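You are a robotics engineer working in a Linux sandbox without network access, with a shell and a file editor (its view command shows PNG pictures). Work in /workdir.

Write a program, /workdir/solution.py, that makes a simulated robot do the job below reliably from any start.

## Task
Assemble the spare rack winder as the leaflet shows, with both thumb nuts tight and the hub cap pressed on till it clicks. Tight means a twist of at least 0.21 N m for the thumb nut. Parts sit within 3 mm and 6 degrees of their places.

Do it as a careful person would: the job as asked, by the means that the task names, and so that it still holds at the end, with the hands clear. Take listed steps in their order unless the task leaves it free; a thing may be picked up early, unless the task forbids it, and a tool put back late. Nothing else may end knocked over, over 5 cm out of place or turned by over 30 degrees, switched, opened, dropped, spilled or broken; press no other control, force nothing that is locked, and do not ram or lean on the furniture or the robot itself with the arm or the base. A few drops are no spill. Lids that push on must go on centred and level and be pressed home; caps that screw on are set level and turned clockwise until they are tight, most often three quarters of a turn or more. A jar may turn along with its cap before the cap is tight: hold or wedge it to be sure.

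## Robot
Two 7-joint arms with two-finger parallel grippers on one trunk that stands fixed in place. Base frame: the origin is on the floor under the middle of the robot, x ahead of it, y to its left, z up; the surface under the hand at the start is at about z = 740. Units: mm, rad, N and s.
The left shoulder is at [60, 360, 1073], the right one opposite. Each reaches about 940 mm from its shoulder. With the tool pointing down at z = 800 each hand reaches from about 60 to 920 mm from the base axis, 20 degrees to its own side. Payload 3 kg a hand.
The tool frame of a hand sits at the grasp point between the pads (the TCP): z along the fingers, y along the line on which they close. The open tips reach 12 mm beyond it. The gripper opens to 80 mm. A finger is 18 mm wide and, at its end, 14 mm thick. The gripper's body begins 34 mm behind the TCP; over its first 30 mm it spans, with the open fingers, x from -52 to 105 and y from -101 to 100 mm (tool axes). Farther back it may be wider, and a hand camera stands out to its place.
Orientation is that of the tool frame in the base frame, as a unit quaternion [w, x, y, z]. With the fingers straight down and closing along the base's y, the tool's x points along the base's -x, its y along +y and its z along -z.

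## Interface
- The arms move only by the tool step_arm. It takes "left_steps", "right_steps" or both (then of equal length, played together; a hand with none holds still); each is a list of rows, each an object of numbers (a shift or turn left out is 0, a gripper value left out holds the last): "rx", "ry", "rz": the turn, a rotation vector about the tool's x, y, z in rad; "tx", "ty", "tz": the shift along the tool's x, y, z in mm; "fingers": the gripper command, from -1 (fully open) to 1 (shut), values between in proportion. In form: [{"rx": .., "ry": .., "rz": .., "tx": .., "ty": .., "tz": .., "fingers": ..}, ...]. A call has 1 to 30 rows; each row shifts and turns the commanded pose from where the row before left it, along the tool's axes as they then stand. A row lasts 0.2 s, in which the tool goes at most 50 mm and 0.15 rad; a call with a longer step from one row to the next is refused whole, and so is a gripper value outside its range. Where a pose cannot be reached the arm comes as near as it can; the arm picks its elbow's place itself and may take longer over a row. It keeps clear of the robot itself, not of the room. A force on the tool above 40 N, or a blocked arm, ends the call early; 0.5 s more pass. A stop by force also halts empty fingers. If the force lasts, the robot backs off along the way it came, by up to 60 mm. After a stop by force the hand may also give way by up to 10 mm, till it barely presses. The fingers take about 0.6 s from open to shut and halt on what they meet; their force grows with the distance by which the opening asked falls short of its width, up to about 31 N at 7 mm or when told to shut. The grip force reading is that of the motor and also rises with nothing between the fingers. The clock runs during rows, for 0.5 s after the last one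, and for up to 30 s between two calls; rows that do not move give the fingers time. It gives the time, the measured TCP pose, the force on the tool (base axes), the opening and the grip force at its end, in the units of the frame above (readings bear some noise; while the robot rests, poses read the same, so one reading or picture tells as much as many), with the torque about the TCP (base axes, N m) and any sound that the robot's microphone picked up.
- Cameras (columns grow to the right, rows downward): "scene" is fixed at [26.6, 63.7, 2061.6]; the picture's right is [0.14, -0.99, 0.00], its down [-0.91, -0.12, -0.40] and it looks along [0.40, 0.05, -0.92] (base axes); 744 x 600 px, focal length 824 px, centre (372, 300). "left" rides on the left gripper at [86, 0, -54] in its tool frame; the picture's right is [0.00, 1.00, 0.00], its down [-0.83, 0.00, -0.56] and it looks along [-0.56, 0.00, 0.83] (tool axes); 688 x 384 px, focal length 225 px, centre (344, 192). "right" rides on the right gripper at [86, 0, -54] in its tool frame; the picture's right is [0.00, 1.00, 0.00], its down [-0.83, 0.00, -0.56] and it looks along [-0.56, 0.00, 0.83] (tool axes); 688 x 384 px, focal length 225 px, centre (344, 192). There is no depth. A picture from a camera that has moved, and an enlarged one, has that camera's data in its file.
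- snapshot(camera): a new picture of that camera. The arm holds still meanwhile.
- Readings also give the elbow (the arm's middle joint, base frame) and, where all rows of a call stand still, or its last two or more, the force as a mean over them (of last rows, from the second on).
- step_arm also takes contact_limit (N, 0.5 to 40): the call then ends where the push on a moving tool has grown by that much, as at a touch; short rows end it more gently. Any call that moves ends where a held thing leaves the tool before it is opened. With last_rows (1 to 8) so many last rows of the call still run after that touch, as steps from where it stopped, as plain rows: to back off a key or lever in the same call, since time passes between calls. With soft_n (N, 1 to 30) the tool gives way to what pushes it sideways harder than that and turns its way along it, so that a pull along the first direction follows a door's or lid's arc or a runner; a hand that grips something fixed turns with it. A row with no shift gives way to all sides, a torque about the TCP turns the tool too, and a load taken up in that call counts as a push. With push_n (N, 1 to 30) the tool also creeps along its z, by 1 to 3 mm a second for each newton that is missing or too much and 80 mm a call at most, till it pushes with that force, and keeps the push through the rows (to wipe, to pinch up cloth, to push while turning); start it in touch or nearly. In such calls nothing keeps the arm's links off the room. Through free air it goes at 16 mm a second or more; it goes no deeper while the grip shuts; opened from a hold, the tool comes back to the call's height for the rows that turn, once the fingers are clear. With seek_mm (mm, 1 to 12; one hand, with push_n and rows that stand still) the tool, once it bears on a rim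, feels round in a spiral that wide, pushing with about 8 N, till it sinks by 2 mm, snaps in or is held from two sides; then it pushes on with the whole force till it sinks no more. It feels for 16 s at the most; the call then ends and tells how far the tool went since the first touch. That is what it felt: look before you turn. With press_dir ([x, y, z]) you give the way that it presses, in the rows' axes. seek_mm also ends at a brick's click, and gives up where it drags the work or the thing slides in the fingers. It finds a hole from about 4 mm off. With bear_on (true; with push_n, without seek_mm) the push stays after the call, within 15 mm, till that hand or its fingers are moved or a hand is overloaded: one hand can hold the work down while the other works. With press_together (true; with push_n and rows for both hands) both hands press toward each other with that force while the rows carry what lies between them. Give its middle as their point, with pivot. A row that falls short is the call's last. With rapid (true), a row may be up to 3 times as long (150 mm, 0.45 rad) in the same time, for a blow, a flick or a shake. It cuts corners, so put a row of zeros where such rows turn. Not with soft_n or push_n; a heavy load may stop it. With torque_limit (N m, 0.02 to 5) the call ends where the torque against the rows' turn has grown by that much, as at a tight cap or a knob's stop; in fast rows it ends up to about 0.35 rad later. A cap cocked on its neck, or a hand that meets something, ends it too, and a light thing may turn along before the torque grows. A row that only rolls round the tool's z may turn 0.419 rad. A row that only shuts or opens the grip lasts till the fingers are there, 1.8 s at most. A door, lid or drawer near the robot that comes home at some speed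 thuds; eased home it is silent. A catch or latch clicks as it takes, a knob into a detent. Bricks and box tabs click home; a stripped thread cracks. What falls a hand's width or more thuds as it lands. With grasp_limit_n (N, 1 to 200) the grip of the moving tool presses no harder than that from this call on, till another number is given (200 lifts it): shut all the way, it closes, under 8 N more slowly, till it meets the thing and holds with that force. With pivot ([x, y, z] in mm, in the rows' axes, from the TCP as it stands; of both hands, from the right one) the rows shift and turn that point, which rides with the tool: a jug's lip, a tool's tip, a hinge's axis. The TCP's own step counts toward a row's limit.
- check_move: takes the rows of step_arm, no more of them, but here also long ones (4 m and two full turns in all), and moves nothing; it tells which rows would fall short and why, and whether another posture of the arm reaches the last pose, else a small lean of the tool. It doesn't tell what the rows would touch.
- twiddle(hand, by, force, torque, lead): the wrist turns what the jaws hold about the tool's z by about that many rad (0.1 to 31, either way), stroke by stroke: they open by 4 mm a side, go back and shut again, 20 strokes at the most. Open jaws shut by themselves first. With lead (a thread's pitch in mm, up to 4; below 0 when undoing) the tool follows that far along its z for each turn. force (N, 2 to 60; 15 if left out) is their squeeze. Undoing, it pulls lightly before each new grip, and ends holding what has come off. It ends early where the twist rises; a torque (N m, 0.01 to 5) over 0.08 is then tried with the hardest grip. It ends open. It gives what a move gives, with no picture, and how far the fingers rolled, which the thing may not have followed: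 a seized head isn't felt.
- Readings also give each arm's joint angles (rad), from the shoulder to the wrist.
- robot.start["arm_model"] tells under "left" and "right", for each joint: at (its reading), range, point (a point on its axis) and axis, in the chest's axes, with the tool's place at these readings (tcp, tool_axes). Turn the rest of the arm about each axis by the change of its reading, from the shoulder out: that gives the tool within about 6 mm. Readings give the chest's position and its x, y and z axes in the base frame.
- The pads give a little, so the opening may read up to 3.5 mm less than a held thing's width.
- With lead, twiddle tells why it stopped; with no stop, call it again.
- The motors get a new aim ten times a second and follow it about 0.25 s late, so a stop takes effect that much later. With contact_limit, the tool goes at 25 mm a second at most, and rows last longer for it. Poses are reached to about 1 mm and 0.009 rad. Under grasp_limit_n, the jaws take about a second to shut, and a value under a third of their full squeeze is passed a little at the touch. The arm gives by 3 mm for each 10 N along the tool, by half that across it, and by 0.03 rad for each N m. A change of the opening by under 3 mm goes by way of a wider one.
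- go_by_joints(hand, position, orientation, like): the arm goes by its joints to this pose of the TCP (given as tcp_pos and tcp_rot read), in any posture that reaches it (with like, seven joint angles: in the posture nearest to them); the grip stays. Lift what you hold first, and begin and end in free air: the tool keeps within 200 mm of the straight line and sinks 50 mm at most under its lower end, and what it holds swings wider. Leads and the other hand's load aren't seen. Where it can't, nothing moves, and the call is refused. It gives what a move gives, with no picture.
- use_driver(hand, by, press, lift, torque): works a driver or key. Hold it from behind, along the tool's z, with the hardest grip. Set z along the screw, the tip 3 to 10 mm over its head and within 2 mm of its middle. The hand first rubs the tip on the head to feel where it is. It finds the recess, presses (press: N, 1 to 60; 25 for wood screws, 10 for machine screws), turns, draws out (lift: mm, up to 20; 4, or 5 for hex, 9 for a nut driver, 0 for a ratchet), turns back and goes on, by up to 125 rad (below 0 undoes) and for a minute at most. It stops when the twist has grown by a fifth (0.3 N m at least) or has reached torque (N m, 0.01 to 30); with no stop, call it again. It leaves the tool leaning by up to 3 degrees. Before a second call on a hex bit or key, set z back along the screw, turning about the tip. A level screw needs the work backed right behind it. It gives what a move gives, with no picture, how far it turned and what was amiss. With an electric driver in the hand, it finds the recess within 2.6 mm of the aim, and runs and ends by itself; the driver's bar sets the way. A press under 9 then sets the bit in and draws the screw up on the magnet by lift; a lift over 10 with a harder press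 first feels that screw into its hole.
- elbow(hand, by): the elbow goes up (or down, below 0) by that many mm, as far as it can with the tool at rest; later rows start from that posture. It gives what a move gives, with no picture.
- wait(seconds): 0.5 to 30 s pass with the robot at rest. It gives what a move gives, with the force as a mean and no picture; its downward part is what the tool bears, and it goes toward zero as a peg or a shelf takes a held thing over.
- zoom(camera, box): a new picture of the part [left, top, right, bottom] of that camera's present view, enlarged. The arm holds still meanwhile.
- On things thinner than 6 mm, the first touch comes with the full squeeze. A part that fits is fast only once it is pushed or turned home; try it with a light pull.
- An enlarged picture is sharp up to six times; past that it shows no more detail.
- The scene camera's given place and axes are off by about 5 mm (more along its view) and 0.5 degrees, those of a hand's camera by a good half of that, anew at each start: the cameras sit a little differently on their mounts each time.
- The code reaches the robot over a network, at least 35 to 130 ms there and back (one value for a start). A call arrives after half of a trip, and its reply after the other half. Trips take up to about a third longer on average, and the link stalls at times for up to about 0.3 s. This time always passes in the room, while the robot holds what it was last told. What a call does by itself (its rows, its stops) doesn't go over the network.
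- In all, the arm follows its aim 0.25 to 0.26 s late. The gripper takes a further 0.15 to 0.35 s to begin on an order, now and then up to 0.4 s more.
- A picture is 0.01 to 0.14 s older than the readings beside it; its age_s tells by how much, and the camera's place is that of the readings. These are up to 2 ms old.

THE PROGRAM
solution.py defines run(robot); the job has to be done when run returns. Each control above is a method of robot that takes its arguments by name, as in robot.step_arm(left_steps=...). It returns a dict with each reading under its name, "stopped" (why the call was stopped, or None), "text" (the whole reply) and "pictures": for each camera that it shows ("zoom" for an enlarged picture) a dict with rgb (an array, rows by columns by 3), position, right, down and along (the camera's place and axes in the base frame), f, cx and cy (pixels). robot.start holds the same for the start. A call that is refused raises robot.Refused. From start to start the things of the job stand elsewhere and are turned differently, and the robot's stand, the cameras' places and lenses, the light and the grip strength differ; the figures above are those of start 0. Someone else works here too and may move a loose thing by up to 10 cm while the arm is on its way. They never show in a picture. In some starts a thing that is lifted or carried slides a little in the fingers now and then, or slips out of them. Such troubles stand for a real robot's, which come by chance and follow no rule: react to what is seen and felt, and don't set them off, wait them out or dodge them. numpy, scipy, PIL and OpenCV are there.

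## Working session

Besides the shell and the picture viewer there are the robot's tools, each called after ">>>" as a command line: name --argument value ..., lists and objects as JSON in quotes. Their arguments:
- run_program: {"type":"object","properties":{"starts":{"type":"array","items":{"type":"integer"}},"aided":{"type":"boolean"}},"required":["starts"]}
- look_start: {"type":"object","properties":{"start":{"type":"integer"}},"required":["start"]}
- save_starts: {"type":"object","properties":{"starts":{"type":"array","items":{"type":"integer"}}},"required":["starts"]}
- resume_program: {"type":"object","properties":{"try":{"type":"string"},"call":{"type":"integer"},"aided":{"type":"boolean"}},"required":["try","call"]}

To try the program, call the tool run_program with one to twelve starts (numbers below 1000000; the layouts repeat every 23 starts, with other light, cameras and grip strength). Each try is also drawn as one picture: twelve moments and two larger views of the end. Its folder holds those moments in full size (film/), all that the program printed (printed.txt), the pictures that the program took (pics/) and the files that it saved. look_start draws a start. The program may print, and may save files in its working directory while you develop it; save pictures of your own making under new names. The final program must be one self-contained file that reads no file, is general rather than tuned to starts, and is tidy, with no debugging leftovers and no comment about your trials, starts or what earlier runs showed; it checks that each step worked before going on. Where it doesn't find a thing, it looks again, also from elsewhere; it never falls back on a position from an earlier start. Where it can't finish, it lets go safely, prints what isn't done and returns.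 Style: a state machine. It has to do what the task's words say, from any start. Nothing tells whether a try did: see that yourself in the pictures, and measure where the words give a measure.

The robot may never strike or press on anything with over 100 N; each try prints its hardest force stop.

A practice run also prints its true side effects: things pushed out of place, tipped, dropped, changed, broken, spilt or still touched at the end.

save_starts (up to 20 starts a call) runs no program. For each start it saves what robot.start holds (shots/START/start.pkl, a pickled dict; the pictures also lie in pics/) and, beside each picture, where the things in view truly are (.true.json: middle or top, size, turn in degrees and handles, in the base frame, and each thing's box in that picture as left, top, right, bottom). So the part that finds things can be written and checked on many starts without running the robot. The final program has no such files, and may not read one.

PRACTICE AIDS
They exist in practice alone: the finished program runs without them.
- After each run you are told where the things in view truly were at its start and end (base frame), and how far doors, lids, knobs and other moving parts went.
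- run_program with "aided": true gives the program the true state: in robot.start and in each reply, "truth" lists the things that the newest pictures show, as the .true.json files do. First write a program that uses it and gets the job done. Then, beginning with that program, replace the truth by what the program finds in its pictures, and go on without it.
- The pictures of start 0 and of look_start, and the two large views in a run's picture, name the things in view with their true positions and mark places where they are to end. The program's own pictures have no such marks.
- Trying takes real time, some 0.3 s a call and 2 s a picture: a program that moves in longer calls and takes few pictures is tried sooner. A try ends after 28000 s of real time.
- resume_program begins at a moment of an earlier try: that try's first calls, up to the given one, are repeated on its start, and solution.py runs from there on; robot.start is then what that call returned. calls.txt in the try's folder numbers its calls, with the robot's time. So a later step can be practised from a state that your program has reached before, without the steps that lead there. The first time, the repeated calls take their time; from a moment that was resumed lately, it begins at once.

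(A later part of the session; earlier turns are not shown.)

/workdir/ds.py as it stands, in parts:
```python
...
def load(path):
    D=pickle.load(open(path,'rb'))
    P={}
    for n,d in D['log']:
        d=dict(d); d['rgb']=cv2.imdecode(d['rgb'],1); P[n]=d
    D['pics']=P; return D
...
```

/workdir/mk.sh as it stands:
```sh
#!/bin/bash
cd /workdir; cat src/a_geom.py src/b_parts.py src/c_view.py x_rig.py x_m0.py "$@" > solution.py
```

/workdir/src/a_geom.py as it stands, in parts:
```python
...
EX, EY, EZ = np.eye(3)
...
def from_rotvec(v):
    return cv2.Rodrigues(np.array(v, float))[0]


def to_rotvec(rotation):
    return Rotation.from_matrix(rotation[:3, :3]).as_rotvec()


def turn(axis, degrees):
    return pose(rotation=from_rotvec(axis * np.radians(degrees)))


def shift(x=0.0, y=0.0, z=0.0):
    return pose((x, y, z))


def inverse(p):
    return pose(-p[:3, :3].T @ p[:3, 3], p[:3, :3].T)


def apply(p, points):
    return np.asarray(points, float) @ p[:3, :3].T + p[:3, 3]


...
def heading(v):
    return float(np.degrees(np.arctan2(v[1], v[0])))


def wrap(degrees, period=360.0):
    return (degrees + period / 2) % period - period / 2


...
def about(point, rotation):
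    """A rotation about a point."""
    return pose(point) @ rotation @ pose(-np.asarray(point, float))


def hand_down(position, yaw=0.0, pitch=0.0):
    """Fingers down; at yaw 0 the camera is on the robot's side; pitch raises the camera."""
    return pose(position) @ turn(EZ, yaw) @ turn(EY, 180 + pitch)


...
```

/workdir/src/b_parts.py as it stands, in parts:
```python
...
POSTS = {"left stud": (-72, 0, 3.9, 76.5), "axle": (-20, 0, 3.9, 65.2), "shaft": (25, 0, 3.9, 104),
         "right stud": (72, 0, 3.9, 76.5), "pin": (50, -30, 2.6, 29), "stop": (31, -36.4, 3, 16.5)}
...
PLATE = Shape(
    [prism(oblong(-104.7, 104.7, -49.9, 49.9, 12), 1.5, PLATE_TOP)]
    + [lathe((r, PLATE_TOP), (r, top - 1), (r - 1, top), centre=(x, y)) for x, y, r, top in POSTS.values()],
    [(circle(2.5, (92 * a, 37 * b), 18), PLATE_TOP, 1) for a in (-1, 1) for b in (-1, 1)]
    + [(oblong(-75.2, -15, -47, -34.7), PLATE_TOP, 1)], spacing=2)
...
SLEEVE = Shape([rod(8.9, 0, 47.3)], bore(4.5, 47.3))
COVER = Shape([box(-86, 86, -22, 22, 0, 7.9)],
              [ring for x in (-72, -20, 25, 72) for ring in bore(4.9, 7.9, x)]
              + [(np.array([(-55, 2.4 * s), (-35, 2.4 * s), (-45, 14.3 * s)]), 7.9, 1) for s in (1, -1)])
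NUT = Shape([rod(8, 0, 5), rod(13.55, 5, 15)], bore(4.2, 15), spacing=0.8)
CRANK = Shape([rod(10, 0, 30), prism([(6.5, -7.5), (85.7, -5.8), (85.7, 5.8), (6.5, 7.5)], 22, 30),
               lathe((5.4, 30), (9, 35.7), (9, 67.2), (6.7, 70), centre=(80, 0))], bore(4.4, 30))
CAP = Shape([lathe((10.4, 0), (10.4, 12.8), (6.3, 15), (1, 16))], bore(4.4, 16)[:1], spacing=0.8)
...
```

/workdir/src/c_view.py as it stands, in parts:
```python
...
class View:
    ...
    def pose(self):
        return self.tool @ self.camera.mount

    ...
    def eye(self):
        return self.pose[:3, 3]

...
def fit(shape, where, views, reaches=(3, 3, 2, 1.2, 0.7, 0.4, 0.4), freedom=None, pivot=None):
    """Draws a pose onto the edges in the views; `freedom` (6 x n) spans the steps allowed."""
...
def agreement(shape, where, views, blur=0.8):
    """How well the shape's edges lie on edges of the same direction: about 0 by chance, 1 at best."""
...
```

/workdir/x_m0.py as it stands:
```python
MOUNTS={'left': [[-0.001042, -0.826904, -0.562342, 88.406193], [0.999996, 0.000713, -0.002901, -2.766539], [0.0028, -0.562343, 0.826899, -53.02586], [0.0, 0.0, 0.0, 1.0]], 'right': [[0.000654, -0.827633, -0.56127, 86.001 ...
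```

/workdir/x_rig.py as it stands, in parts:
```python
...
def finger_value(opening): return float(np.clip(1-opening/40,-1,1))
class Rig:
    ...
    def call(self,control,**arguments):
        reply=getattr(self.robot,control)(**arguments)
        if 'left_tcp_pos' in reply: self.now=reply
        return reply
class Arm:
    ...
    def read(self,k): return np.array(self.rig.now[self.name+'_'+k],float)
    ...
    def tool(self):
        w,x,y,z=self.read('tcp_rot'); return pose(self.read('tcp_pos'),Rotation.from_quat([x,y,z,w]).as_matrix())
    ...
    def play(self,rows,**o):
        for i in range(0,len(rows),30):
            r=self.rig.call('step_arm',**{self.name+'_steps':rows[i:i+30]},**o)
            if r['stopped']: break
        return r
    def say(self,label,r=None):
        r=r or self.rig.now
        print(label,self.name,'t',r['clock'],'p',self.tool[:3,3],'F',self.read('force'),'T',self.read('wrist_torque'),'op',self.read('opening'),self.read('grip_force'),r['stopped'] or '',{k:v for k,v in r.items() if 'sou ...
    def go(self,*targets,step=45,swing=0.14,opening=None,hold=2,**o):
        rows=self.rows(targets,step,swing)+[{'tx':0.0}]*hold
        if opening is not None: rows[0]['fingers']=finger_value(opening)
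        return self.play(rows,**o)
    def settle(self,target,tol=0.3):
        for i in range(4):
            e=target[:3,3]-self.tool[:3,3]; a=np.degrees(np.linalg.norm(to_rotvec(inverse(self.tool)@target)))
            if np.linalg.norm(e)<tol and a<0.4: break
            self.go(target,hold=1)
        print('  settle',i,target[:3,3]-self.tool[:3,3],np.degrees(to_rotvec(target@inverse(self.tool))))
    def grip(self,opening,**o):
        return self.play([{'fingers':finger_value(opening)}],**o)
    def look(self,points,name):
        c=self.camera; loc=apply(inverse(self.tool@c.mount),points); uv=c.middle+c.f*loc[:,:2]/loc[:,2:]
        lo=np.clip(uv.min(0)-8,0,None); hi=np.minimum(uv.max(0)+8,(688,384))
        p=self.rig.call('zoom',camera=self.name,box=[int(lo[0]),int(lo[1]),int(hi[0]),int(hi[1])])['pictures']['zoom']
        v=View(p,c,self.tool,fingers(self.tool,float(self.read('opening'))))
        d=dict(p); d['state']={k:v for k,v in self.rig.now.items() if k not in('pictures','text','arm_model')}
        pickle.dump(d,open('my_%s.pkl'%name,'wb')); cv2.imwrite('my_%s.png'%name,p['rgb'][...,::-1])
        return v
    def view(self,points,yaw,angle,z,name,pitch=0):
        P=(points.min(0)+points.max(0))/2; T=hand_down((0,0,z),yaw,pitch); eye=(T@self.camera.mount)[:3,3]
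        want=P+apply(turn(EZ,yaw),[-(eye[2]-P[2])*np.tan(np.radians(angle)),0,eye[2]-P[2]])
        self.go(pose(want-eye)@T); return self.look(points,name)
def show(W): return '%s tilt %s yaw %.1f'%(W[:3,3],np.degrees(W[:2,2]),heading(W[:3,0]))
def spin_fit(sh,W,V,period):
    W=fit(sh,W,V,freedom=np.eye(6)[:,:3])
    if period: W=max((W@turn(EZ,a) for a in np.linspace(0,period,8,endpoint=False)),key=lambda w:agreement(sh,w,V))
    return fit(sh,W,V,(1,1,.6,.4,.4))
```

```bash
cd /workdir && python3 -c "
import pickle
d=pickle.load(open('runs/008_start0/my_pawl_d.pkl','rb')); print({k:v for k,v in d.items() if k not in('rgb',)})
"
python3 - <<'E'
s=open('/workdir/x_rig.py').read()
i=s.index('    def settle'); j=s.index('    def grip')
s=s[:i]+'''    def settle(self,target):
        for i in range(4):
            T=self.tool; e=target[:3,3]-T[:3,3]; a=np.degrees(np.linalg.norm(to_rotvec(inverse(T)@target)))
            d=np.where(np.abs(e)>0.62,np.round(e),0)
            if not d.any() and a<0.6: break
            self.go(pose(T[:3,3]+d,(T if a<0.6 else target)[:3,:3]),hold=1)
        print('  settle',i,target[:3,3]-self.tool[:3,3],np.degrees(to_rotvec(target@inverse(self.tool))))
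    def by(self,v,**o): return self.go(pose(v)@self.tool,**o)
'''+s[j:]
s+='''
def brief(r): return [l for l in r['text'].split('\\n') if not l.startswith(('left_','right_','clock','chest','left joints','right joints'))]
'''
open('/workdir/x_rig.py','w').write(s)
E
cat > x3.py <<'E'
PL=shift(617.76,70.72,740)@turn(EZ,-90)
FLAT=np.eye(6)[:,[0,1,5]]
def post(n): return apply(PL,(POSTS[n][0],POSTS[n][1],POSTS[n][3]))
def plate(a,move=True):
    global PL
    n='pl%d'%a.rig.n; a.rig.n+=1
    v=a.view(apply(PL,PLATE.corners),0,30,900,n) if move else a.look(apply(PL,PLATE.corners),n)
    PL=fit(PLATE,PL,[v],freedom=FLAT); print('  plate',show(PL),agreement(PLATE,PL,[v]))
def pick(a,name,sh,W,at,op,yaw=0,pitch=0):
    print('=====',name)
    c=apply(W,sh.corners)
    a.go(pose((*a.tool[:2,3],max(900,a.tool[2,3])),a.tool[:3,:3]),opening=op)
    V=[a.view(c,0,5,880,name+'_a'),a.view(c,0,45,870,name+'_b')]
    W=spin_fit(sh,W,V,0); print('found',show(W),agreement(sh,W,V))
    T=hand_down(apply(W,at),yaw,pitch)
    a.go(shift(0,0,60)@T); a.go(shift(0,0,25)@T,step=20); a.settle(shift(0,0,25)@T)
    r=a.by((0,0,-25),step=10,contact_limit=6,hold=1); a.say('down',r)
    held=inverse(a.tool)@W
    r=a.grip(0); a.say('grip',r)
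    a.by((0,0,30),step=15,hold=1); a.go(pose((*T[:2,3],920),T[:3,:3])); a.say('lift')
    return inhand(a,sh,held,name+'_c')
def inhand(a,sh,held,name):
    v=a.look(apply(a.tool@held,sh.corners),name); W1=spin_fit(sh,a.tool@held,[v],0); h1=inverse(a.tool)@W1
    print('in hand',show(inverse(held)@h1),agreement(sh,W1,[v])); return h1
def over(a,held,goal,yaw=None,gap=3):
    T=goal@inverse(held)
    if yaw is not None:
        T=about(goal[:3,3],turn(EZ,yaw-heading(-T[:3,0])))@T
    if np.linalg.norm((T-a.tool)[:2,3])>10: a.go(pose((*T[:2,3],920),T[:3,:3]),step=35)
    a.go(shift(0,0,gap+5)@T,step=20); a.settle(shift(0,0,gap)@T)
def rel(a,held,tip): return (a.tool@held)[:3,3]-[*tip[:2],740]
def free(a,op):
    r=a.grip(op); a.say('release',r); print(brief(r))
    a.go(pose((*a.tool[:2,3],920),a.tool[:3,:3]),step=20)
def run(robot):
    rig=Rig(robot); L=Arm(rig,'left',MOUNTS['left']); a=R=Arm(rig,'right',MOUNTS['right'])
    L.go(hand_down((450,450,1000)))
    plate(a)
    held=pick(a,'sleeve1',SLEEVE,shift(500,-20,740),(0,0,43),40)
    for off,lim in ((0.8,15),(1.3,15),(1.8,15),(2.4,15)):
        tip=post('right stud'); over(a,held,shift(off,0,0)@pose(tip),0); print('start',rel(a,held,tip))
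        r=a.by((0,0,-13),step=3,contact_limit=lim,hold=1); a.say('insert',r); print('   bottom at',rel(a,held,tip))
        a.by((0,0,20),step=5); held=inhand(a,SLEEVE,held,'s_%s'%off); plate(a,False)
    for off in (1.5,3):
        tip=post('right stud'); over(a,held,shift(0,off,0)@pose(tip),0,gap=1.5); print('start',rel(a,held,tip))
        r=a.play([{'tx':0.0}]*3,push_n=6,seek_mm=4); a.say('seek',r); print(brief(r)); print('   bottom at',rel(a,held,tip))
        a.go(pose((*a.tool[:2,3],tip[2]+60),a.tool[:3,:3]),step=8); held=inhand(a,SLEEVE,held,'ss_%s'%off); plate(a,False)
    tip=post('right stud'); over(a,held,pose(tip),90); r=a.by((0,0,-72),step=5,contact_limit=10,hold=1); a.say('insert',r); print('   bottom at',rel(a,held,tip)); free(a,30)
    held=pick(a,'sleeve2',SLEEVE,shift(489,-82,740),(0,0,43),40); plate(a)
    tip=post('left stud'); over(a,held,pose(tip),90); r=a.by((0,0,-72),step=5,contact_limit=10,hold=1); a.say('insert',r); print('   bottom at',rel(a,held,tip)); free(a,30)
    held=pick(a,'cover',COVER,shift(713,-190,757)@turn(EZ,-90),(-15,0,8),70,yaw=90); plate(a)
    over(a,held,PL@shift(0,0,104)); held=inhand(a,COVER,held,'cover_d'); over(a,held,PL@shift(0,0,104))
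    for dz in (-12,-14,-8,-18):
        r=a.by((0,0,dz),step=4,contact_limit=10,hold=1); a.say('insert',r); print('   ',show(inverse(PL)@a.tool@held))
    free(a,60); plate(a)
E
./mk.sh x3.py
```

```text
{'position': array([490.5,  19.9, 835.9]), 'right': array([-0.0025,  1.    , -0.0011]), 'down': array([0.6569, 0.0025, 0.754 ]), 'along': array([ 0.754 ,  0.0012, -0.6569]), 'f': 669.6, 'cx': 280.0, 'cy': 71.4, 'age_s': 0.019, 'state': {'stopped': None, 'clock': 55.0, 'left_tcp_pos': [589.1, 19.5, 804.7], 'left_tcp_rot': [0.128, -0.001, 0.992, 0.0], 'left_force': [-0.2, -0.9, 0.2], 'left_mean force': [0.24, 0.01, -0.41], 'left_wrist_torque': [-0.01, 0.03, 0.01], 'left_opening': 12.3, 'left_grip_force': 31.7, 'left_joint angles': [0.579, 0.599, -0.019, 2.037, -0.415, 0.314, 0.949], 'left_elbow': [266.1, 226.6, 1289.9], 'right_tcp_pos': [451.3, -448.3, 1001.5], 'right_tcp_rot': [0.0, 0.0, 1.0, 0.0], 'right_force': [0.2, 0.5, 0.2], 'right_mean force': [0.26, 0.22, -0.1], 'right_wrist_torque': [-0.03, 0.0, -0.02], 'right_opening': 80.0, 'right_grip_force': 0.0, 'right_joint angles': [-0.016, -0.356, -0.208, 2.635, -0.096, 0.859, -0.15], 'right_elbow': [24.1, -376.4, 1397.9], "left joints allow a turn about the tool's z of": [5.061, -2.094], 'chest position': [0.1, 0.1, 1073.0], 'chest axes': [[1.0, 0.0, 0.0], [0.0, 1.0, 0.0], [0.0, 0.0, 1.0]]}}
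```

>>> resume_program --try "008_start0" --call 158

```text
start 0: the program ran to its end; ended at 403 s after 129 calls; force stops 0; side effects: none; picture: runs/010_start0/film.png
truly, at the start (base frame, mm): wire drum middle [583.0, 420.0, 756.0], turned -90.0 degrees; wire drum middle [462.0, 91.0, 747.0], turned -70.0 degrees; large gear middle [438.0, 378.0, 749.0], turned 172.0 degrees; ratchet wheel middle [485.0, 225.0, 753.0], turned -115.0 degrees; small gear middle [667.0, 339.0, 759.0], turned 50.0 degrees; pawl middle [710.0, 68.0, 750.0], turned -88.0 degrees; spacer sleeve middle [500.0, -20.0, 764.0], turned 40.0 degrees; spacer sleeve middle [489.0, -82.0, 764.0], turned -28.0 degrees; cover plate middle [713.0, -190.0, 761.0], turned -90.0 degrees; crank handle middle [590.0, -113.0, 758.0], turned -101.0 degrees; thumb nut middle [773.0, 84.0, 747.0], turned 169.0 degrees; thumb nut middle [440.0, -170.0, 747.0], turned -66.0 degrees; hub cap middle [707.0, -63.0, 757.0], turned 68.0 degrees; beige parts board middle [643.0, -190.0, 755.0], turned -90.0 degrees; green parts board middle [643.0, 330.0, 744.0], turned -90.0 degrees; winder wall plate middle [618.0, 70.0, 792.0], turned -90.0 degrees
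truly, at the end (base frame, mm): wire drum middle [618.0, 91.0, 769.0], turned -60.0 degrees; wire drum middle [618.0, 90.0, 755.0], turned -40.0 degrees; large gear middle [618.0, 90.0, 785.0], turned -158.0 degrees; ratchet wheel middle [423.0, 210.0, 753.0], turned -108.0 degrees; small gear middle [618.0, 45.0, 758.0], turned 51.0 degrees; pawl middle [591.0, 30.0, 758.0], turned -110.0 degrees; spacer sleeve middle [618.0, -1.0, 772.0], turned 126.0 degrees; spacer sleeve middle [617.0, 142.0, 772.0], turned 70.0 degrees; cover plate middle [618.0, 69.0, 799.0], turned -90.0 degrees; crank handle middle [590.0, -113.0, 758.0], turned -101.0 degrees; thumb nut middle [773.0, 84.0, 747.0], turned 169.0 degrees; thumb nut middle [440.0, -170.0, 747.0], turned -66.0 degrees; hub cap middle [707.0, -63.0, 757.0], turned 68.0 degrees; winder wall plate middle [618.0, 70.0, 792.0], turned -90.0 degrees; winder leaflet middle [910.0, 62.0, 873.0], turned -88.0 degrees; green parts board middle [643.0, 330.0, 744.0], turned -90.0 degrees
  {}
grip right t 331.6 p [489.5 -81.9 783.1] F [ 0.7 -0.4 -0.4] T [-0.02 -0.01 -0.02] op 16.4 31.6  {}
lift right t 334.4 p [488.8 -81.8 920.5] F [-0.4 -0.7  0.3] T [-0.02 -0.01 -0.03] op 16.4 30.6  {}
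in hand [-0.21 -0.27  0.09] tilt [ 0.1  -0.08] yaw -0.5 0.7522271643562597
  plate [618.01  70.3  740.  ] tilt [0. 0.] yaw -89.9 0.6760389246025207
  settle 3 [ 0.14 -0.38 -0.1 ] [-0.05  0.03 -0.16]
insert right t 347.1 p [617.7 144.3 846.6] F [0.8 0.5 0.5] T [0.02 0.01 0.  ] op 16.4 31.7 stopped in row 6 (right hand): the force on the tool changed by as much as was asked; the commanded pose now lies on the row's line, as far along as the tool got {}
   bottom at [ 0.1  1.  63.8]
release right t 348.3 p [617.9 144.2 846.7] F [-0.5 -0.5  0.2] T [-0.01  0.02 -0.02] op 30.4 0.1  {}
[]
===== cover
found [ 713.04 -189.64  756.94] tilt [ 0.32 -0.16] yaw -89.9 0.8939251168669785
  settle 3 [-0.13  0.14  0.08] [ 0.08  0.08 -0.16]
down right t 367.1 p [ 713.1 -174.6  765. ] F [0.  0.6 0. ] T [-0.03 -0.04  0.05] op 70.5 0.0  {}
grip right t 368.8 p [ 713.  -174.7  765.1] F [ 0.6  0.6 -0.1] T [ 0.06 -0.02 -0.02] op 44.1 31.0  {}
lift right t 371.6 p [ 713.1 -174.9  921.1] F [-0.1 -0.4 -0.4] T [-0.02 -0.01 -0.02] op 44.1 31.0  {}
in hand [-0.48  0.21 -0.16] tilt [ 0.24 -0.4 ] yaw 0.0 0.8371180028061461
  plate [617.85  70.12 740.  ] tilt [0. 0.] yaw -89.9 0.1861494460218689
  settle 3 [ 0.12 -0.46  0.11] [-0.08 -0.08  0.06]
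in hand [0.03 0.05 0.01] tilt [-0.04  0.22] yaw -0.0 0.845784318180661
  settle 3 [-0.07  0.17  0.82] [-0.2   0.19 -0.5 ]
insert right t 390.8 p [617.3  84.5 843.1] F [ 0.4  1.5 -0.8] T [ 0.   -0.01  0.02] op 43.7 31.3  {}
    [ 0.24 -0.18 94.93] tilt [ 0.2  -0.18] yaw 0.5
insert right t 392.4 p [618.3  84.5 827.9] F [ 0.4  0.6 -0.8] T [ 0.01  0.   -0.03] op 43.7 31.1  {}
    [ 0.24  0.82 79.73] tilt [ 0.2  -0.18] yaw 0.5
insert right t 393.7 p [618.5  84.4 821.1] F [ 0.2  3.8 -0.9] T [-0.02  0.01 -0.02] op 43.7 31.1  {}
    [ 0.34  1.02 72.93] tilt [ 0.2  -0.18] yaw 0.5
insert right t 395.8 p [618.4  84.6 807.2] F [-1.   1.   1.1] T [-0.05  0.02 -0.04] op 43.8 31.0 stopped in row 6 (right hand): the force on the tool changed by as much as was asked; the commanded pose now lies on the row's line, as far along as the tool got {}
    [ 0.18  0.89 59.1 ] tilt [-0.04 -0.27] yaw 0.3
release right t 397.0 p [618.4  84.5 807.2] F [-0.3  0.4 -0.3] T [0.02 0.01 0.03] op 59.8 0.1  {}
[]
  plate [617.66  70.17 740.  ] tilt [0. 0.] yaw -89.9 0.5132721802154329
```

```bash
cd /workdir; head -62 runs/010_start0/printed.txt | cut -c1-260 | sed 's/the force on the tool changed.*/LIMIT/'; tail -2 runs/010_start0/calls.txt
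```

```text
  plate [618.11  70.18 740.  ] tilt [0. 0.] yaw -89.9 0.7141130878271823
===== sleeve1
found [499.95 -20.32 740.22] tilt [-0.09 -0.2 ] yaw 0.5 0.8299479249785446
  settle 1 [ 0.09 -0.48 -0.38] [ 0. -0.  0.]
down right t 229.9 p [499.9 -19.9 784. ] F [-0.6 -0.6 -0.1] T [-0.02  0.01 -0.02] op 39.8 0.0  {}
grip right t 231.2 p [500.  -19.9 784.2] F [0.2 0.2 0.2] T [ 0.01 -0.01  0.02] op 17.4 31.2  {}
lift right t 233.9 p [498.7 -22.2 919.9] F [0.1 0.2 0.1] T [ 0.    0.01 -0.01] op 17.4 31.4  {}
in hand [ 0.05  0.75 -0.06] tilt [-0.03 -0.46] yaw 0.0 0.7011633353864771
  settle 3 [0.28 0.26 0.24] [-0.21 -0.11  0.23]
start [ 0.43 -0.1  79.26]
insert right t 243.4 p [619.   -1.3 851.4] F [ 0.5  0.4 -0.6] T [-0.02 -0.01 -0.01] op 17.2 30.9  {}
   bottom at [ 0.63  0.41 67.56]
in hand [ 0.07 -0.08 -0.  ] tilt [-0.07  0.07] yaw 0.1 0.7385961985128984
  plate [617.66  70.23 740.  ] tilt [0. 0.] yaw -90.0 0.6834644218795104
  settle 1 [0.36 0.04 0.44] [-0.14 -0.05  0.23]
start [ 0.9   0.06 79.06]
insert right t 250.0 p [618.8  -1.8 850.5] F [0.2 0.7 0.2] T [ 0.01 -0.01 -0.01] op 17.2 31.0  {}
   bottom at [ 1.1  -0.14 66.66]
in hand [-0.03 -0.03  0.01] tilt [0.03 0.03] yaw 0.1 0.7488552086033555
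  plate [617.74  70.22 740.  ] tilt [0. 0.] yaw -90.0 0.6715196195511449
  settle 2 [0.25 0.04 0.24] [-0.1  -0.08 -0.34]
start [ 1.49  0.04 79.26]
insert right t 257.7 p [619.5  -0.9 851.1] F [-0.6 -0.6  0.8] T [-0.01  0.   -0.01] op 17.2 30.8  {}
   bottom at [ 1.61  0.48 67.26]
in hand [-1.03 -0.34  0.09] tilt [1.31 0.43] yaw 0.1 0.71095662317667
  plate [617.65  69.99 740.  ] tilt [0. 0.] yaw -89.9 0.6884409819210826
  settle 2 [-0.07 -0.38  0.06] [-0.   -0.    0.23]
start [ 2.47  0.38 79.44]
insert right t 265.4 p [622.3  -1.  860.2] F [-0.2 -0.4  0.1] T [-0.04  0.02  0.01] op 17.2 31.2 stopped in row 6 (right hand): LIMIT
   bottom at [ 4.82  0.78 76.44]
in hand [-2.39 -0.08  0.52] tilt [1.77 0.09] yaw 0.0 0.6748197120722857
  plate [617.8   69.73 740.  ] tilt [0. 0.] yaw -90.0 0.7273362131439243
  settle 3 [-0.22  0.08 -0.01] [-0.12 -0.17  0.23]
start [ 0.09  1.51 78.01]
seek right t 280.9 p [618.6  -1.7 809.1] F [-0.3  0.1  0.3] T [ 0.08  0.   -0.06] op 17.2 30.8 stopped in row 3 (right hand): it sank and bears again, or is held from two sides; the commanded pose is now the measured one {}
['the right tool went since the first touch: [-0.9, -1.0, -38.1]', 'stopped in row 3 (right hand): it sank and bears again, or is held from two sides; the commanded pose is now the measured one']
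   bottom at [-0.58  0.82 25.82]
in hand [ 1.2  -0.1  -0.34] tilt [0.12 0.2 ] yaw -0.0 0.7757957936948933
  plate [617.69  70.05 740.  ] tilt [0. 0.] yaw -89.9 0.7187799503004548
  settle 2 [ 0.46 -0.36  0.03] [-0.14  0.06  0.12]
start [-0.41  3.47 77.97]
seek right t 297.6 p [618.4  -2.2 808.7] F [-0.4 -0.6 -1. ] T [ 0.   -0.03 -0.03] op 17.1 31.4 stopped in row 3 (right hand): it sank and bears again, or is held from two sides; the commanded pose is now the measured one {}
['the right tool went since the first touch: [0.8, -3.8, -51.6]', 'stopped in row 3 (right hand): it sank and bears again, or is held from two sides; the commanded pose is now the measured one']
   bottom at [ 0.35  0.37 25.07]
in hand [0.   0.2  0.07] tilt [ 0.02 -0.25] yaw -0.0 0.7678969404000792
  plate [617.76  70.02 740.  ] tilt [0. 0.] yaw -89.9 0.7097085385074197
  settle 3 [ 0.32 -0.02  1.26] [-0.1   0.03 -0.  ]
insert right t 312.5 p [617.8  -2.  795.9] F [ 0.  -0.7 -0.2] T [ 0.04  0.02 -0.03] op 17.1 31.4 stopped in row 16 (right hand): LIMIT
   bottom at [ 0.41  0.85 12.35]
release right t 314.1 p [617.8  -2.  795.9] F [ 0.1 -0.1 -0.3] T [ 0.   -0.01 -0.04] op 30.0 0.1  {}
[]
===== sleeve2
found [488.74 -81.69 740.21] tilt [-0.02 -0.09] yaw -0.4 0.8837752432517539
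  settle 2 [-0.28  0.44 -0.09] [-0.11  0.11  0.34]
down right t 330.2 p [489.5 -81.9 783.1] F [-0.1  0.1  0.4] T [ 0.   -0.05  0.01] op 39.8 0.1  {}
grip right t 331.6 p [489.5 -81.9 783.1] F [ 0.7 -0.4 -0.4] T [-0.02 -0.01 -0.02] op 16.4 31.6  {}
lift right t 334.4 p [488.8 -81.8 920.5] F [-0.4 -0.7  0.3] T [-0.02 -0.01 -0.03] op 16.4 30.6  {}
in hand [-0.21 -0.27  0.09] tilt [ 0.1  -0.08] yaw -0.5 0.7522271643562597
  plate [618.01  70.3  740.  ] tilt [0. 0.] yaw -89.9 0.6760389246025207
  settle 3 [ 0.14 -0.38 -0.1 ] [-0.05  0.03 -0.16]
insert right t 347.1 p [617.7 144.3 846.6] F [0.8 0.5 0.5] T [0.02 0.01 0.  ] op 16.4 31.7 stopped in row 6 (right hand): LIMIT
   bottom at [ 0.1  1.  63.8]
286 402.6 s step_arm
287 402.7 s zoom
```

```bash
cd /workdir && python3 - <<'E'
s=open('x3.py').read()
open('x_lib.py','w').write(s[:s.index('def run(robot)')].replace('70.72','70.17'))
E
cat > x4.py <<'E'
def where(a,sh,W,name):
    v=a.look(apply(W,sh.corners)+0,name); W1=fit(sh,W,[v],(4,4,3,2,1,.6,.4),freedom=np.eye(6)[:,[2]]); W1=fit(sh,W1,[v],(1,.6,.4)); print('  seen',show(inverse(PL)@W1),agreement(sh,W1,[v])); return W1
def run(robot):
    rig=Rig(robot); L=Arm(rig,'left',MOUNTS['left']); a=R=Arm(rig,'right',MOUNTS['right'])
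    held=pick(a,'nut1',NUT,shift(440,-170,740),(0,0,16),48)
    tip=post('right stud'); over(a,held,pose(tip),0); print('start',rel(a,held,tip))
    r=a.by((0,0,-13),step=2,contact_limit=5,hold=1); a.say('insert',r); print('   bottom at',rel(a,held,tip))
    r=a.by((0,0,-8),step=2,contact_limit=10,hold=1); a.say('insert',r); print('   bottom at',rel(a,held,tip))
    W=where(a,NUT,a.tool@held,'n0')
    for k in range(8):
        r=rig.call('twiddle',hand='right',by=6.28 if k<2 else 20,lead=1.25,torque=0.33); a.say('twiddle',r); print(brief(r)); print('   bottom at',rel(a,held,tip),heading(-a.tool[:3,0]))
        W=where(a,NUT,W,'n%d'%(k+1))
        if k==0: print({k:v for k,v in r.items() if k!='text'})
        if 'twist' in str(brief(r)) and k>2: break
    free(a,50); plate(a)
E
./mk.sh x_lib.py x4.py
```

```text
(no output)
```

>>> resume_program --try "010_start0" --call 286

```text
start 0: the program ran to its end; ended at 801 s after 36 calls; force stops 0; side effects: none; picture: runs/011_start0/film.png
truly, at the start (base frame, mm): wire drum middle [583.0, 420.0, 756.0], turned -90.0 degrees; wire drum middle [462.0, 91.0, 747.0], turned -70.0 degrees; large gear middle [438.0, 378.0, 749.0], turned 172.0 degrees; ratchet wheel middle [485.0, 225.0, 753.0], turned -115.0 degrees; small gear middle [667.0, 339.0, 759.0], turned 50.0 degrees; pawl middle [710.0, 68.0, 750.0], turned -88.0 degrees; spacer sleeve middle [500.0, -20.0, 764.0], turned 40.0 degrees; spacer sleeve middle [489.0, -82.0, 764.0], turned -28.0 degrees; cover plate middle [713.0, -190.0, 761.0], turned -90.0 degrees; crank handle middle [590.0, -113.0, 758.0], turned -101.0 degrees; thumb nut middle [773.0, 84.0, 747.0], turned 169.0 degrees; thumb nut middle [440.0, -170.0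, 747.0], turned -66.0 degrees; hub cap middle [707.0, -63.0, 757.0], turned 68.0 degrees; beige parts board middle [643.0, -190.0, 755.0], turned -90.0 degrees; green parts board middle [643.0, 330.0, 744.0], turned -90.0 degrees; winder wall plate middle [618.0, 70.0, 792.0], turned -90.0 degrees
truly, at the end (base frame, mm): wire drum middle [612.0, 92.0, 755.0], turned -40.0 degrees; large gear middle [612.0, 91.0, 785.0], turned -158.0 degrees; ratchet wheel middle [423.0, 210.0, 753.0], turned -108.0 degrees; small gear middle [612.0, 47.0, 758.0], turned 51.0 degrees; pawl middle [585.0, 32.0, 758.0], turned -109.0 degrees; spacer sleeve middle [613.0, 144.0, 772.0], turned 67.0 degrees; cover plate middle [612.0, 71.0, 799.0], turned -91.0 degrees; crank handle middle [590.0, -113.0, 758.0], turned -101.0 degrees; thumb nut middle [773.0, 84.0, 747.0], turned 169.0 degrees; thumb nut middle [612.0, -1.0, 811.0], turned -90.0 degrees; hub cap middle [707.0, -63.0, 757.0], turned 68.0 degrees; winder wall plate middle [612.0, 71.0, 792.0], turned -90.0 degrees; beige parts board middle [643.0, -190.0, 755.0], turned -90.0 degrees; winder leaflet middle [910.0, 62.0, 873.0], turned -88.0 degrees; green parts board middle [643.0, 330.0, 744.0], turned -90.0 degrees; red t-shirt middle [690.0, 574.0, 776.0]
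1.808, 0.73, -2.065, 2.594, 0.728, 1.075, -0.791], 'left_elbow': [90.7, 163.8, 1334.9], 'right_tcp_pos': [617.8, -1.4, 825.4], 'right_tcp_rot': [0.001, 0.003, 1.0, 0.006], 'right_force': [0.4, 0.0, 0.1], 'right_mean force': [-0.21, 0.3, 0.05], 'right_wrist_torque': [0.0, -0.03, -0.01], 'right_opening': 39.5, 'right_grip_force': 0.0, 'right_joint angles': [0.428, 0.677, 0.155, 1.761, -0.136, 0.707, 0.658], 'right_elbow': [293.1, -238.8, 1266.2], 'chest position': [0.1, 0.1, 1073.0], 'chest axes': [[1.0, 0.0, 0.0], [0.0, 1.0, 0.0], [0.0, 0.0, 1.0]], 'fingers rolled': 6.283, 'strokes': 4, 'pictures': {}}
twiddle right t 481.5 p [617.9  -1.6 824.3] F [0.4 0.  0.4] T [ 0.   -0.01  0.  ] op 40.5 0.0  {}
['fingers rolled: 6.283', 'strokes: 4']
   bottom at [ 1.05  0.27 69.04] -0.5763380629015575
  seen [71.76 -0.44 68.69] tilt [-0.22 -0.02] yaw 87.6 0.46831249960627375
twiddle right t 545.8 p [616.5  -0.4 821.3] F [-0.2 -0.3 -0.1] T [ 0.02  0.05 -0.03] op 40.5 0.1  {}
['fingers rolled: 17.279', 'strokes: 7']
   bottom at [-1.34  0.68 66.03] -91.13294502881914
  seen [72.12 -0.9  67.66] tilt [-0.4  1. ] yaw 87.4 0.11231776004796339
twiddle right t 613.3 p [612.6  -1.  824.7] F [0.1 0.7 0.3] T [-0.01 -0.02 -0.03] op 40.3 0.1  {}
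['fingers rolled: 15.708', 'strokes: 6']
   bottom at [-5.33  0.04 69.43] -91.78244395612793
  seen [71.95 -0.79 67.44] tilt [-0.37  0.69] yaw 87.4 0.04792548269777559
twiddle right t 674.6 p [611.4  -1.9 825.2] F [-0.1  0.2 -0.3] T [-0.03 -0.01 -0.01] op 42.2 0.0  {}
['fingers rolled: 12.566', 'strokes: 5']
   bottom at [-6.73 -0.96 69.94] -91.78183535656771
  seen [72.09 -0.76 66.79] tilt [-0.14  1.09] yaw 87.6 0.031281269202659584
twiddle right t 735.1 p [611.4  -0.8 827. ] F [-0.4  0.6 -0.9] T [0.04 0.   0.01] op 42.1 0.0  {}
['fingers rolled: 12.566', 'strokes: 5']
   bottom at [-6.77  0.27 71.73] -91.94544625575914
  seen [72.41 -0.92 67.28] tilt [-0.59  1.68] yaw 87.4 0.036861881580884125
twiddle right t 794.5 p [610.8  -1.1 825.7] F [0.1 0.8 1. ] T [-0.02 -0.03  0.01] op 42.2 0.0 the twist at the wrist rose to the torque asked for {}
['fingers rolled: 4.922', 'strokes: 7', 'stopped: the twist at the wrist rose to the torque asked for']
   bottom at [-8.03  0.81 70.45] -158.4329273380619
  seen [72.39 -0.95 66.5 ] tilt [-0.22  0.77] yaw 88.0 0.06070727039447511
release right t 796.0 p [610.8  -1.1 825.7] F [-0.8  0.7 -0.1] T [0.   0.01 0.01] op 50.1 0.0  {}
[]
  plate [617.74  71.63 740.  ] tilt [0. 0.] yaw -90.0 0.05255772214753227
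```

```bash
cd /workdir; head -c 6000 runs/011_start0/printed.txt; tail -2 runs/011_start0/calls.txt
```

```text
===== nut1
found [ 439.8  -169.44  740.06] tilt [-0.44 -1.1 ] yaw -0.3 0.5855053334431305
  settle 0 [-0.32 -0.25  0.26] [-0.    0.23  0.23]
down right t 409.2 p [ 439.  -168.9  755.7] F [-0.1  0.3  0.3] T [ 0.01 -0.01 -0.02] op 47.7 0.1  {}
grip right t 410.4 p [ 439.  -169.   755.6] F [-0.1  0.  -0.2] T [ 0.02 -0.02  0.02] op 25.1 30.7  {}
lift right t 413.2 p [ 438.8 -168.   918.7] F [ 0.2 -0.6 -1.1] T [-0.02 -0.01 -0.01] op 25.1 30.8  {}
in hand [0.08 0.29 0.37] tilt [0.19 1.52] yaw -0.7 0.4692691775534299
  settle 1 [0.25 0.31 0.47] [ 0.08 -0.1   0.23]
start [-0.28 -0.34 79.03]
insert right t 420.8 p [617.3  -1.3 827.4] F [0.  0.2 0.9] T [0.   0.01 0.04] op 25.1 31.3 stopped in row 6 (right hand): the force on the tool changed by as much as was asked; the commanded pose now lies on the row's line, as far along as the tool got {}
   bottom at [ 0.29  0.36 72.13]
insert right t 422.1 p [617.3  -1.7 826.1] F [-0.5 -0.6  0.6] T [-0.1   0.    0.01] op 25.1 30.9 stopped in row 4 (right hand): the force on the tool changed by as much as was asked; the commanded pose now lies on the row's line, as far along as the tool got {}
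   bottom at [ 0.32 -0.07 70.83]
  seen [72.18  0.28 70.98] tilt [-0.61 -0.09] yaw 88.4 0.5038448213512651
twiddle right t 451.3 p [617.8  -1.4 825.4] F [0.4 0.  0.1] T [ 0.   -0.03 -0.01] op 39.5 0.0  {}
['fingers rolled: 6.283', 'strokes: 4']
   bottom at [ 0.88  0.35 70.13] -0.3444491209638536
  seen [71.85  0.33 69.65] tilt [-0.49 -0.23] yaw 87.3 0.4681141499391777
{'stopped': None, 'clock': 451.3, 'left_tcp_pos': [448.9, 450.7, 1000.9], 'left_tcp_rot': [0.001, 0.003, 1.0, 0.002], 'left_force': [-0.8, 0.1, -0.6], 'left_mean force': [0.07, 0.16, -0.14], 'left_wrist_torque': [-0.02, -0.01, -0.01], 'left_opening': 36.7, 'left_grip_force': 0.0, 'left_joint angles': [1.808, 0.73, -2.065, 2.594, 0.728, 1.075, -0.791], 'left_elbow': [90.7, 163.8, 1334.9], 'right_tcp_pos': [617.8, -1.4, 825.4], 'right_tcp_rot': [0.001, 0.003, 1.0, 0.006], 'right_force': [0.4, 0.0, 0.1], 'right_mean force': [-0.21, 0.3, 0.05], 'right_wrist_torque': [0.0, -0.03, -0.01], 'right_opening': 39.5, 'right_grip_force': 0.0, 'right_joint angles': [0.428, 0.677, 0.155, 1.761, -0.136, 0.707, 0.658], 'right_elbow': [293.1, -238.8, 1266.2], 'chest position': [0.1, 0.1, 1073.0], 'chest axes': [[1.0, 0.0, 0.0], [0.0, 1.0, 0.0], [0.0, 0.0, 1.0]], 'fingers rolled': 6.283, 'strokes': 4, 'pictures': {}}
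twiddle right t 481.5 p [617.9  -1.6 824.3] F [0.4 0.  0.4] T [ 0.   -0.01  0.  ] op 40.5 0.0  {}
['fingers rolled: 6.283', 'strokes: 4']
   bottom at [ 1.05  0.27 69.04] -0.5763380629015575
  seen [71.76 -0.44 68.69] tilt [-0.22 -0.02] yaw 87.6 0.46831249960627375
twiddle right t 545.8 p [616.5  -0.4 821.3] F [-0.2 -0.3 -0.1] T [ 0.02  0.05 -0.03] op 40.5 0.1  {}
['fingers rolled: 17.279', 'strokes: 7']
   bottom at [-1.34  0.68 66.03] -91.13294502881914
  seen [72.12 -0.9  67.66] tilt [-0.4  1. ] yaw 87.4 0.11231776004796339
twiddle right t 613.3 p [612.6  -1.  824.7] F [0.1 0.7 0.3] T [-0.01 -0.02 -0.03] op 40.3 0.1  {}
['fingers rolled: 15.708', 'strokes: 6']
   bottom at [-5.33  0.04 69.43] -91.78244395612793
  seen [71.95 -0.79 67.44] tilt [-0.37  0.69] yaw 87.4 0.04792548269777559
twiddle right t 674.6 p [611.4  -1.9 825.2] F [-0.1  0.2 -0.3] T [-0.03 -0.01 -0.01] op 42.2 0.0  {}
['fingers rolled: 12.566', 'strokes: 5']
   bottom at [-6.73 -0.96 69.94] -91.78183535656771
  seen [72.09 -0.76 66.79] tilt [-0.14  1.09] yaw 87.6 0.031281269202659584
twiddle right t 735.1 p [611.4  -0.8 827. ] F [-0.4  0.6 -0.9] T [0.04 0.   0.01] op 42.1 0.0  {}
['fingers rolled: 12.566', 'strokes: 5']
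   bottom at [-6.77  0.27 71.73] -91.94544625575914
  seen [72.41 -0.92 67.28] tilt [-0.59  1.68] yaw 87.4 0.036861881580884125
twiddle right t 794.5 p [610.8  -1.1 825.7] F [0.1 0.8 1. ] T [-0.02 -0.03  0.01] op 42.2 0.0 the twist at the wrist rose to the torque asked for {}
['fingers rolled: 4.922', 'strokes: 7', 'stopped: the twist at the wrist rose to the torque asked for']
   bottom at [-8.03  0.81 70.45] -158.4329273380619
  seen [72.39 -0.95 66.5 ] tilt [-0.22  0.77] yaw 88.0 0.06070727039447511
release right t 796.0 p [610.8  -1.1 825.7] F [-0.8  0.7 -0.1] T [0.   0.01 0.01] op 50.1 0.0  {}
[]
  plate [617.74  71.63 740.  ] tilt [0. 0.] yaw -90.0 0.05255772214753227
321 800.8 s step_arm
322 800.9 s zoom
```

```bash
cd /workdir && cat > x5.py <<'E'
def where(a,sh,W,name):
    v=a.look(apply(W,sh.corners)+0,name); W1=fit(sh,W,[v],(4,4,3,2,1,.6,.4),freedom=np.eye(6)[:,[2]]); W1=fit(sh,W1,[v],(1,.6,.4)); print('  seen',show(inverse(PL)@W1),agreement(sh,W1,[v])); return W1
def nut(a,W,stud,name):
    plate(a)
    held=pick(a,name,NUT,W,(0,0,15.5),48)
    tip=post(stud); over(a,held,pose(tip),0)
    print(a.read('joint angles'),a.rig.now["right joints allow a turn about the tool's z of"] if "right joints allow a turn about the tool's z of" in a.rig.now else None)
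    j7=a.read('joint angles')[6]; back=-2.5-j7; n=int(abs(back)/0.41)+1
    a.play([{'rz':back/n}]*n+[{'tx':0.0}]); print(a.read('joint angles')); a.settle(pose((*tip[:2],a.tool[2,3]),a.tool[:3,:3])); print('start',rel(a,held,tip))
    r=a.by((0,0,-13),step=2,contact_limit=8,hold=1); a.say('insert',r); print('   bottom at',rel(a,held,tip))
    a.play([{'tz':1.5},{'tx':0.0},{'tx':0.0}]); a.say('press')
    for k in range(12):
        r=a.play([{'fingers':1.0}]+[{'rz':0.415,'tz':0.0826}]*12,torque_limit=0.12); a.say('turn',r); print('   bottom at',rel(a,held,tip),a.read('joint angles'),brief(r))
        if r['stopped']: break
        r=a.play([{'fingers':finger_value(36)}]+[{'rz':-0.415,'tz':-1.5/12 if k==0 else 0.0}]*12)
        if k in(0,3): where(a,NUT,a.tool@held,name+'_t%d'%k)
    for k in range(10):
        r=a.play([{'rz':0.04}]+[{'tx':0.0}]*2); print('   fine',a.read('wrist_torque'),a.read('force'),heading(-a.tool[:3,0]),brief(r))
        if abs(a.read('wrist_torque')[2])>0.36: break
    r=a.grip(40); where(a,NUT,a.tool@held,name+'_end')
    free(a,50); plate(a)
def run(robot):
    rig=Rig(robot); L=Arm(rig,'left',MOUNTS['left']); a=R=Arm(rig,'right',MOUNTS['right'])
    nut(a,shift(440,-170,740),'right stud','nut1')
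    a.go(hand_down((600,-50,920),0))
    W=pose((632.32,-80.58,759.14),from_rotvec(np.radians([63.73,-76.11,-78.76])))
    c=apply(W,CRANK.corners); V=[a.view(c,0,5,880,'crank_a'),a.view(c,0,45,870,'crank_b')]; W=fit(CRANK,W,V); print(W,agreement(CRANK,W,V))
    u=W[:3,2]; yaw=heading(-u)-180+0; yaw=wrap(heading(u)); print('u',u,yaw)
    # the camera side is opposite to u
    yaw=wrap(heading(u)); 
    if yaw<-120: yaw+=360
    T=hand_down(apply(W,(80,0,53))+(0,0,3),yaw,40)
    a.go(hand_down((*T[:2,3],900),yaw/2,0),hand_down((*T[:2,3],880),yaw,40),opening=44); a.go(shift(0,0,25)@T,step=20); a.settle(shift(0,0,25)@T); print(a.read('joint angles'))
    r=a.by((0,0,-25),step=10,contact_limit=6,hold=1); a.say('down',r)
    held=inverse(a.tool)@W
    r=a.grip(0); a.say('grip',r); a.by((0,0,30),step=15,hold=1); a.by((0,0,130),step=30)
    held=inhand(a,CRANK,held,'crank_c')
    tip=post('shaft')
    T=pose(tip+(0,0,40))@turn(EZ,heading(W[:3,0]))@inverse(held); a.go(T); print(a.read('joint angles'),show(a.tool@held))
    held=inhand(a,CRANK,held,'crank_d')
    T=pose(tip+(0,0,8))@turn(EZ,heading(W[:3,0]))@inverse(held); a.go(T,step=20)
    held=inhand(a,CRANK,held,'crank_e')
    T=pose(tip+(0,0,3))@turn(EZ,heading(W[:3,0]))@inverse(held); a.settle(T); print('start',rel(a,held,tip),show(a.tool@held))
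    for dz in (-8,-10,-10,-10,-8):
        r=a.by((0,0,dz),step=3,contact_limit=5,hold=1); a.say('insert',r); print('   ',show(inverse(PL)@a.tool@held))
    inhand(a,CRANK,held,'crank_f')
    r=a.grip(40); a.go(a.tool@shift(0,0,-40),step=15); a.by((0,0,60)); a.go(hand_down((560,-50,960),yaw/2,0),hand_down((560,-50,940),0,0)); plate(a)
    held=pick(a,'cap',CAP,shift(707,-63,749),(0,0,15),42)
    over(a,held,pose(tip),0); held=inhand(a,CAP,held,'cap_d'); tip=post('shaft'); over(a,held,pose(tip),0); print('start',rel(a,held,tip))
    for k in range(14):
        r=a.by((0,0,-2),step=2,hold=2); print('   ',rel(a,held,tip),a.read('force'),brief(r))
        if r['stopped'] or a.read('force')[2]>30: break
    print({k:v for k,v in r.items() if k not in('text',) and not k.startswith(('left','right'))})
    inhand(a,CAP,held,'cap_e')
    free(a,40); plate(a)
E
./mk.sh x_lib.py x5.py; python3 -c "
from dev import *
W=pose((632.32,-80.58,759.14),from_rotvec(np.radians([63.73,-76.11,-78.76]))); print(W, heading(W[:3,2]),heading(W[:3,0]))"
```

```text
[[ -0.19   0.02  -0.98 632.32]
 [ -0.98  -0.02   0.19 -80.58]
 [ -0.02   1.     0.02 759.14]
 [  0.     0.     0.     1.  ]] 168.84875444897384 -101.17128754055835
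```

```bash
cd /workdir && python3 - <<'E'
s=open('x5.py').read()
s=s.replace("turn(EZ,heading(W[:3,0]))@inverse(held)","turn(EZ,140)@inverse(held)")
s=s.replace("    tip=post('shaft')\n    T=","    tip=post('shaft'); a.go(hand_down((600,-50,960),yaw,0),hand_down((600,-50,960),50,0))\n    T=")
s=s.replace("hand_down((560,-50,960),yaw/2,0),hand_down((560,-50,940),0,0)","hand_down((560,-50,940),0,0)")
open('x5.py','w').write(s)
E
./mk.sh x_lib.py x5.py
```

```text
(no output)
```

>>> resume_program --try "010_start0" --call 286

```text
start 0: the program ran to its end; ended at 644 s after 143 calls; force stops 0; side effects: none; picture: runs/012_start0/film.png
truly, at the start (base frame, mm): wire drum middle [583.0, 420.0, 756.0], turned -90.0 degrees; wire drum middle [462.0, 91.0, 747.0], turned -70.0 degrees; large gear middle [438.0, 378.0, 749.0], turned 172.0 degrees; ratchet wheel middle [485.0, 225.0, 753.0], turned -115.0 degrees; small gear middle [667.0, 339.0, 759.0], turned 50.0 degrees; pawl middle [710.0, 68.0, 750.0], turned -88.0 degrees; spacer sleeve middle [500.0, -20.0, 764.0], turned 40.0 degrees; spacer sleeve middle [489.0, -82.0, 764.0], turned -28.0 degrees; cover plate middle [713.0, -190.0, 761.0], turned -90.0 degrees; crank handle middle [590.0, -113.0, 758.0], turned -101.0 degrees; thumb nut middle [773.0, 84.0, 747.0], turned 169.0 degrees; thumb nut middle [440.0, -170.0, 747.0], turned -66.0 degrees; hub cap middle [707.0, -63.0, 757.0], turned 68.0 degrees; beige parts board middle [643.0, -190.0, 755.0], turned -90.0 degrees; green parts board middle [643.0, 330.0, 744.0], turned -90.0 degrees; winder wall plate middle [618.0, 70.0, 792.0], turned -90.0 degrees
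truly, at the end (base frame, mm): wire drum middle [586.0, 92.0, 769.0], turned -75.0 degrees; wire drum middle [585.0, 92.0, 755.0], turned -55.0 degrees; large gear middle [586.0, 92.0, 785.0], turned -172.0 degrees; ratchet wheel middle [423.0, 210.0, 753.0], turned -108.0 degrees; small gear middle [574.0, 49.0, 758.0], turned 36.0 degrees; pawl middle [545.0, 41.0, 758.0], turned -125.0 degrees; spacer sleeve middle [562.0, 4.0, 772.0], turned 113.0 degrees; spacer sleeve middle [599.0, 143.0, 772.0], turned 53.0 degrees; cover plate middle [580.0, 72.0, 799.0], turned -105.0 degrees; crank handle middle [584.0, 69.0, 816.0], turned 144.0 degrees; thumb nut middle [773.0, 84.0, 747.0], turned 169.0 degrees; thumb nut middle [562.0, 3.0, 814.0], turned -156.0 degrees; hub cap middle [617.0, 46.0, 819.0], turned 68.0 degrees; winder wall plate middle [580.0, 73.0, 792.0], turned -105.0 degrees; winder leaflet middle [910.0, 62.0, 873.0], turned -88.0 degrees; green parts board middle [643.0, 330.0, 744.0], turned -90.0 degrees
3 0.19] yaw -130.2
insert right t 584.0 p [552.   91.3 880.8] F [0.2 0.  0. ] T [ 0.01 -0.01 -0.04] op 16.8 31.8  {}
    [25.74 -0.3  87.86] tilt [0.1 0. ] yaw -130.2
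insert right t 585.6 p [551.1  91.1 870.4] F [0.3 0.7 0.2] T [ 0.   -0.02  0.  ] op 16.8 31.0  {}
    [26.   -1.27 77.42] tilt [0.08 0.05] yaw -130.2
insert right t 587.2 p [551.6  91.  860.1] F [-1.2 -1.3 -0.5] T [-0.02  0.02  0.01] op 16.8 31.1  {}
    [26.1  -0.77 67.12] tilt [0.08 0.05] yaw -130.2
insert right t 588.6 p [550.6  90.9 853.3] F [ 0.1  0.2 -1.2] T [ 0.    0.02 -0.01] op 16.8 31.2  {}
    [26.09 -1.85 60.13] tilt [0.13 0.19] yaw -130.2
in hand [ 0.21  0.08 -0.09] tilt [-0.1 -0. ] yaw -0.2 0.5795600241719533
  plate [616.98  69.79 740.  ] tilt [0. 0.] yaw -90.0 -0.00027074639189832807
===== cap
found [707.01 -62.57 749.7 ] tilt [ 0.5  -1.57] yaw 0.9 0.8485471446442177
  settle 1 [-0.26  0.12  0.19] [0.34 0.11 0.  ]
down right t 610.0 p [707.5 -63.5 764.6] F [ 0.2  0.4 -0.1] T [ 0.02 -0.02 -0.02] op 41.8 0.0  {}
grip right t 611.7 p [707.4 -63.6 764.4] F [-0.5 -0.6  0.2] T [ 0.   -0.01  0.  ] op 19.4 31.2  {}
lift right t 614.5 p [707.7 -62.5 920.1] F [ 0.2 -0.1  0. ] T [-0.01 -0.01 -0.01] op 19.4 31.1  {}
in hand [-0.69 -1.25  1.06] tilt [-0.73  2.35] yaw -0.0 0.5416564258533451
  settle 2 [0.25 0.33 0.47] [0.2  0.04 0.11]
in hand [-0.01 -0.49 -0.22] tilt [-0.2   2.98] yaw 0.1 0.6023854010308874
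  settle 1 [-0.04 -0.18 -0.1 ] [0.09 0.05 0.1 ]
start [  0.05   0.16 107.1 ]
    [  0.02   0.36 105.  ] [-0.1 -0.4  0.4] []
    [ -0.08   0.36 103.1 ] [-0.2  0.3  0.7] []
    [  0.32   0.26 101.  ] [ 0.1 -0.1 -0.3] []
    [-0.08  0.16 99.  ] [0.1 0.2 0.3] []
    [ 0.02  0.36 97.7 ] [ 0.6  0.6 -0.4] []
    [-1.08  1.16 95.9 ] [-0.3 -0.5 -0.7] []
    [-1.18  1.36 93.8 ] [ 0.1 -0.6  0. ] []
    [-0.98  1.26 91.5 ] [-0.1  0.3  0.9] []
    [-0.35  1.56 90.  ] [-0.4 -0.5 -0.3] []
    [-0.38  0.66 87.9 ] [-0.1 -0.6 -0.3] []
    [-0.18  0.66 85.7 ] [-0.5  0.1  0.3] []
    [-0.08  0.66 83.5 ] [0.2 0.  0.7] []
    [-0.28  0.66 81.5 ] [-0.7  0.1 -0.2] []
    [-0.28  0.76 80.1 ] [-0.2 -0.4  0.1] []
{'stopped': None, 'clock': 639.6, 'chest position': [0.1, 0.1, 1073.0], 'chest axes': [[1.0, 0.0, 0.0], [0.0, 1.0, 0.0], [0.0, 0.0, 1.0]], 'pictures': {}}
in hand [ 0.89  0.08 -0.47] tilt [-0.41 -0.37] yaw 0.1 0.6636151408016947
release right t 641.1 p [618.   45.5 834.2] F [ 0.1 -0.1  0.3] T [0.04 0.01 0.01] op 39.9 0.0  {}
[]
  plate [616.56  69.7  740.  ] tilt [0. 0.] yaw -90.1 -0.0027360357097972435
```

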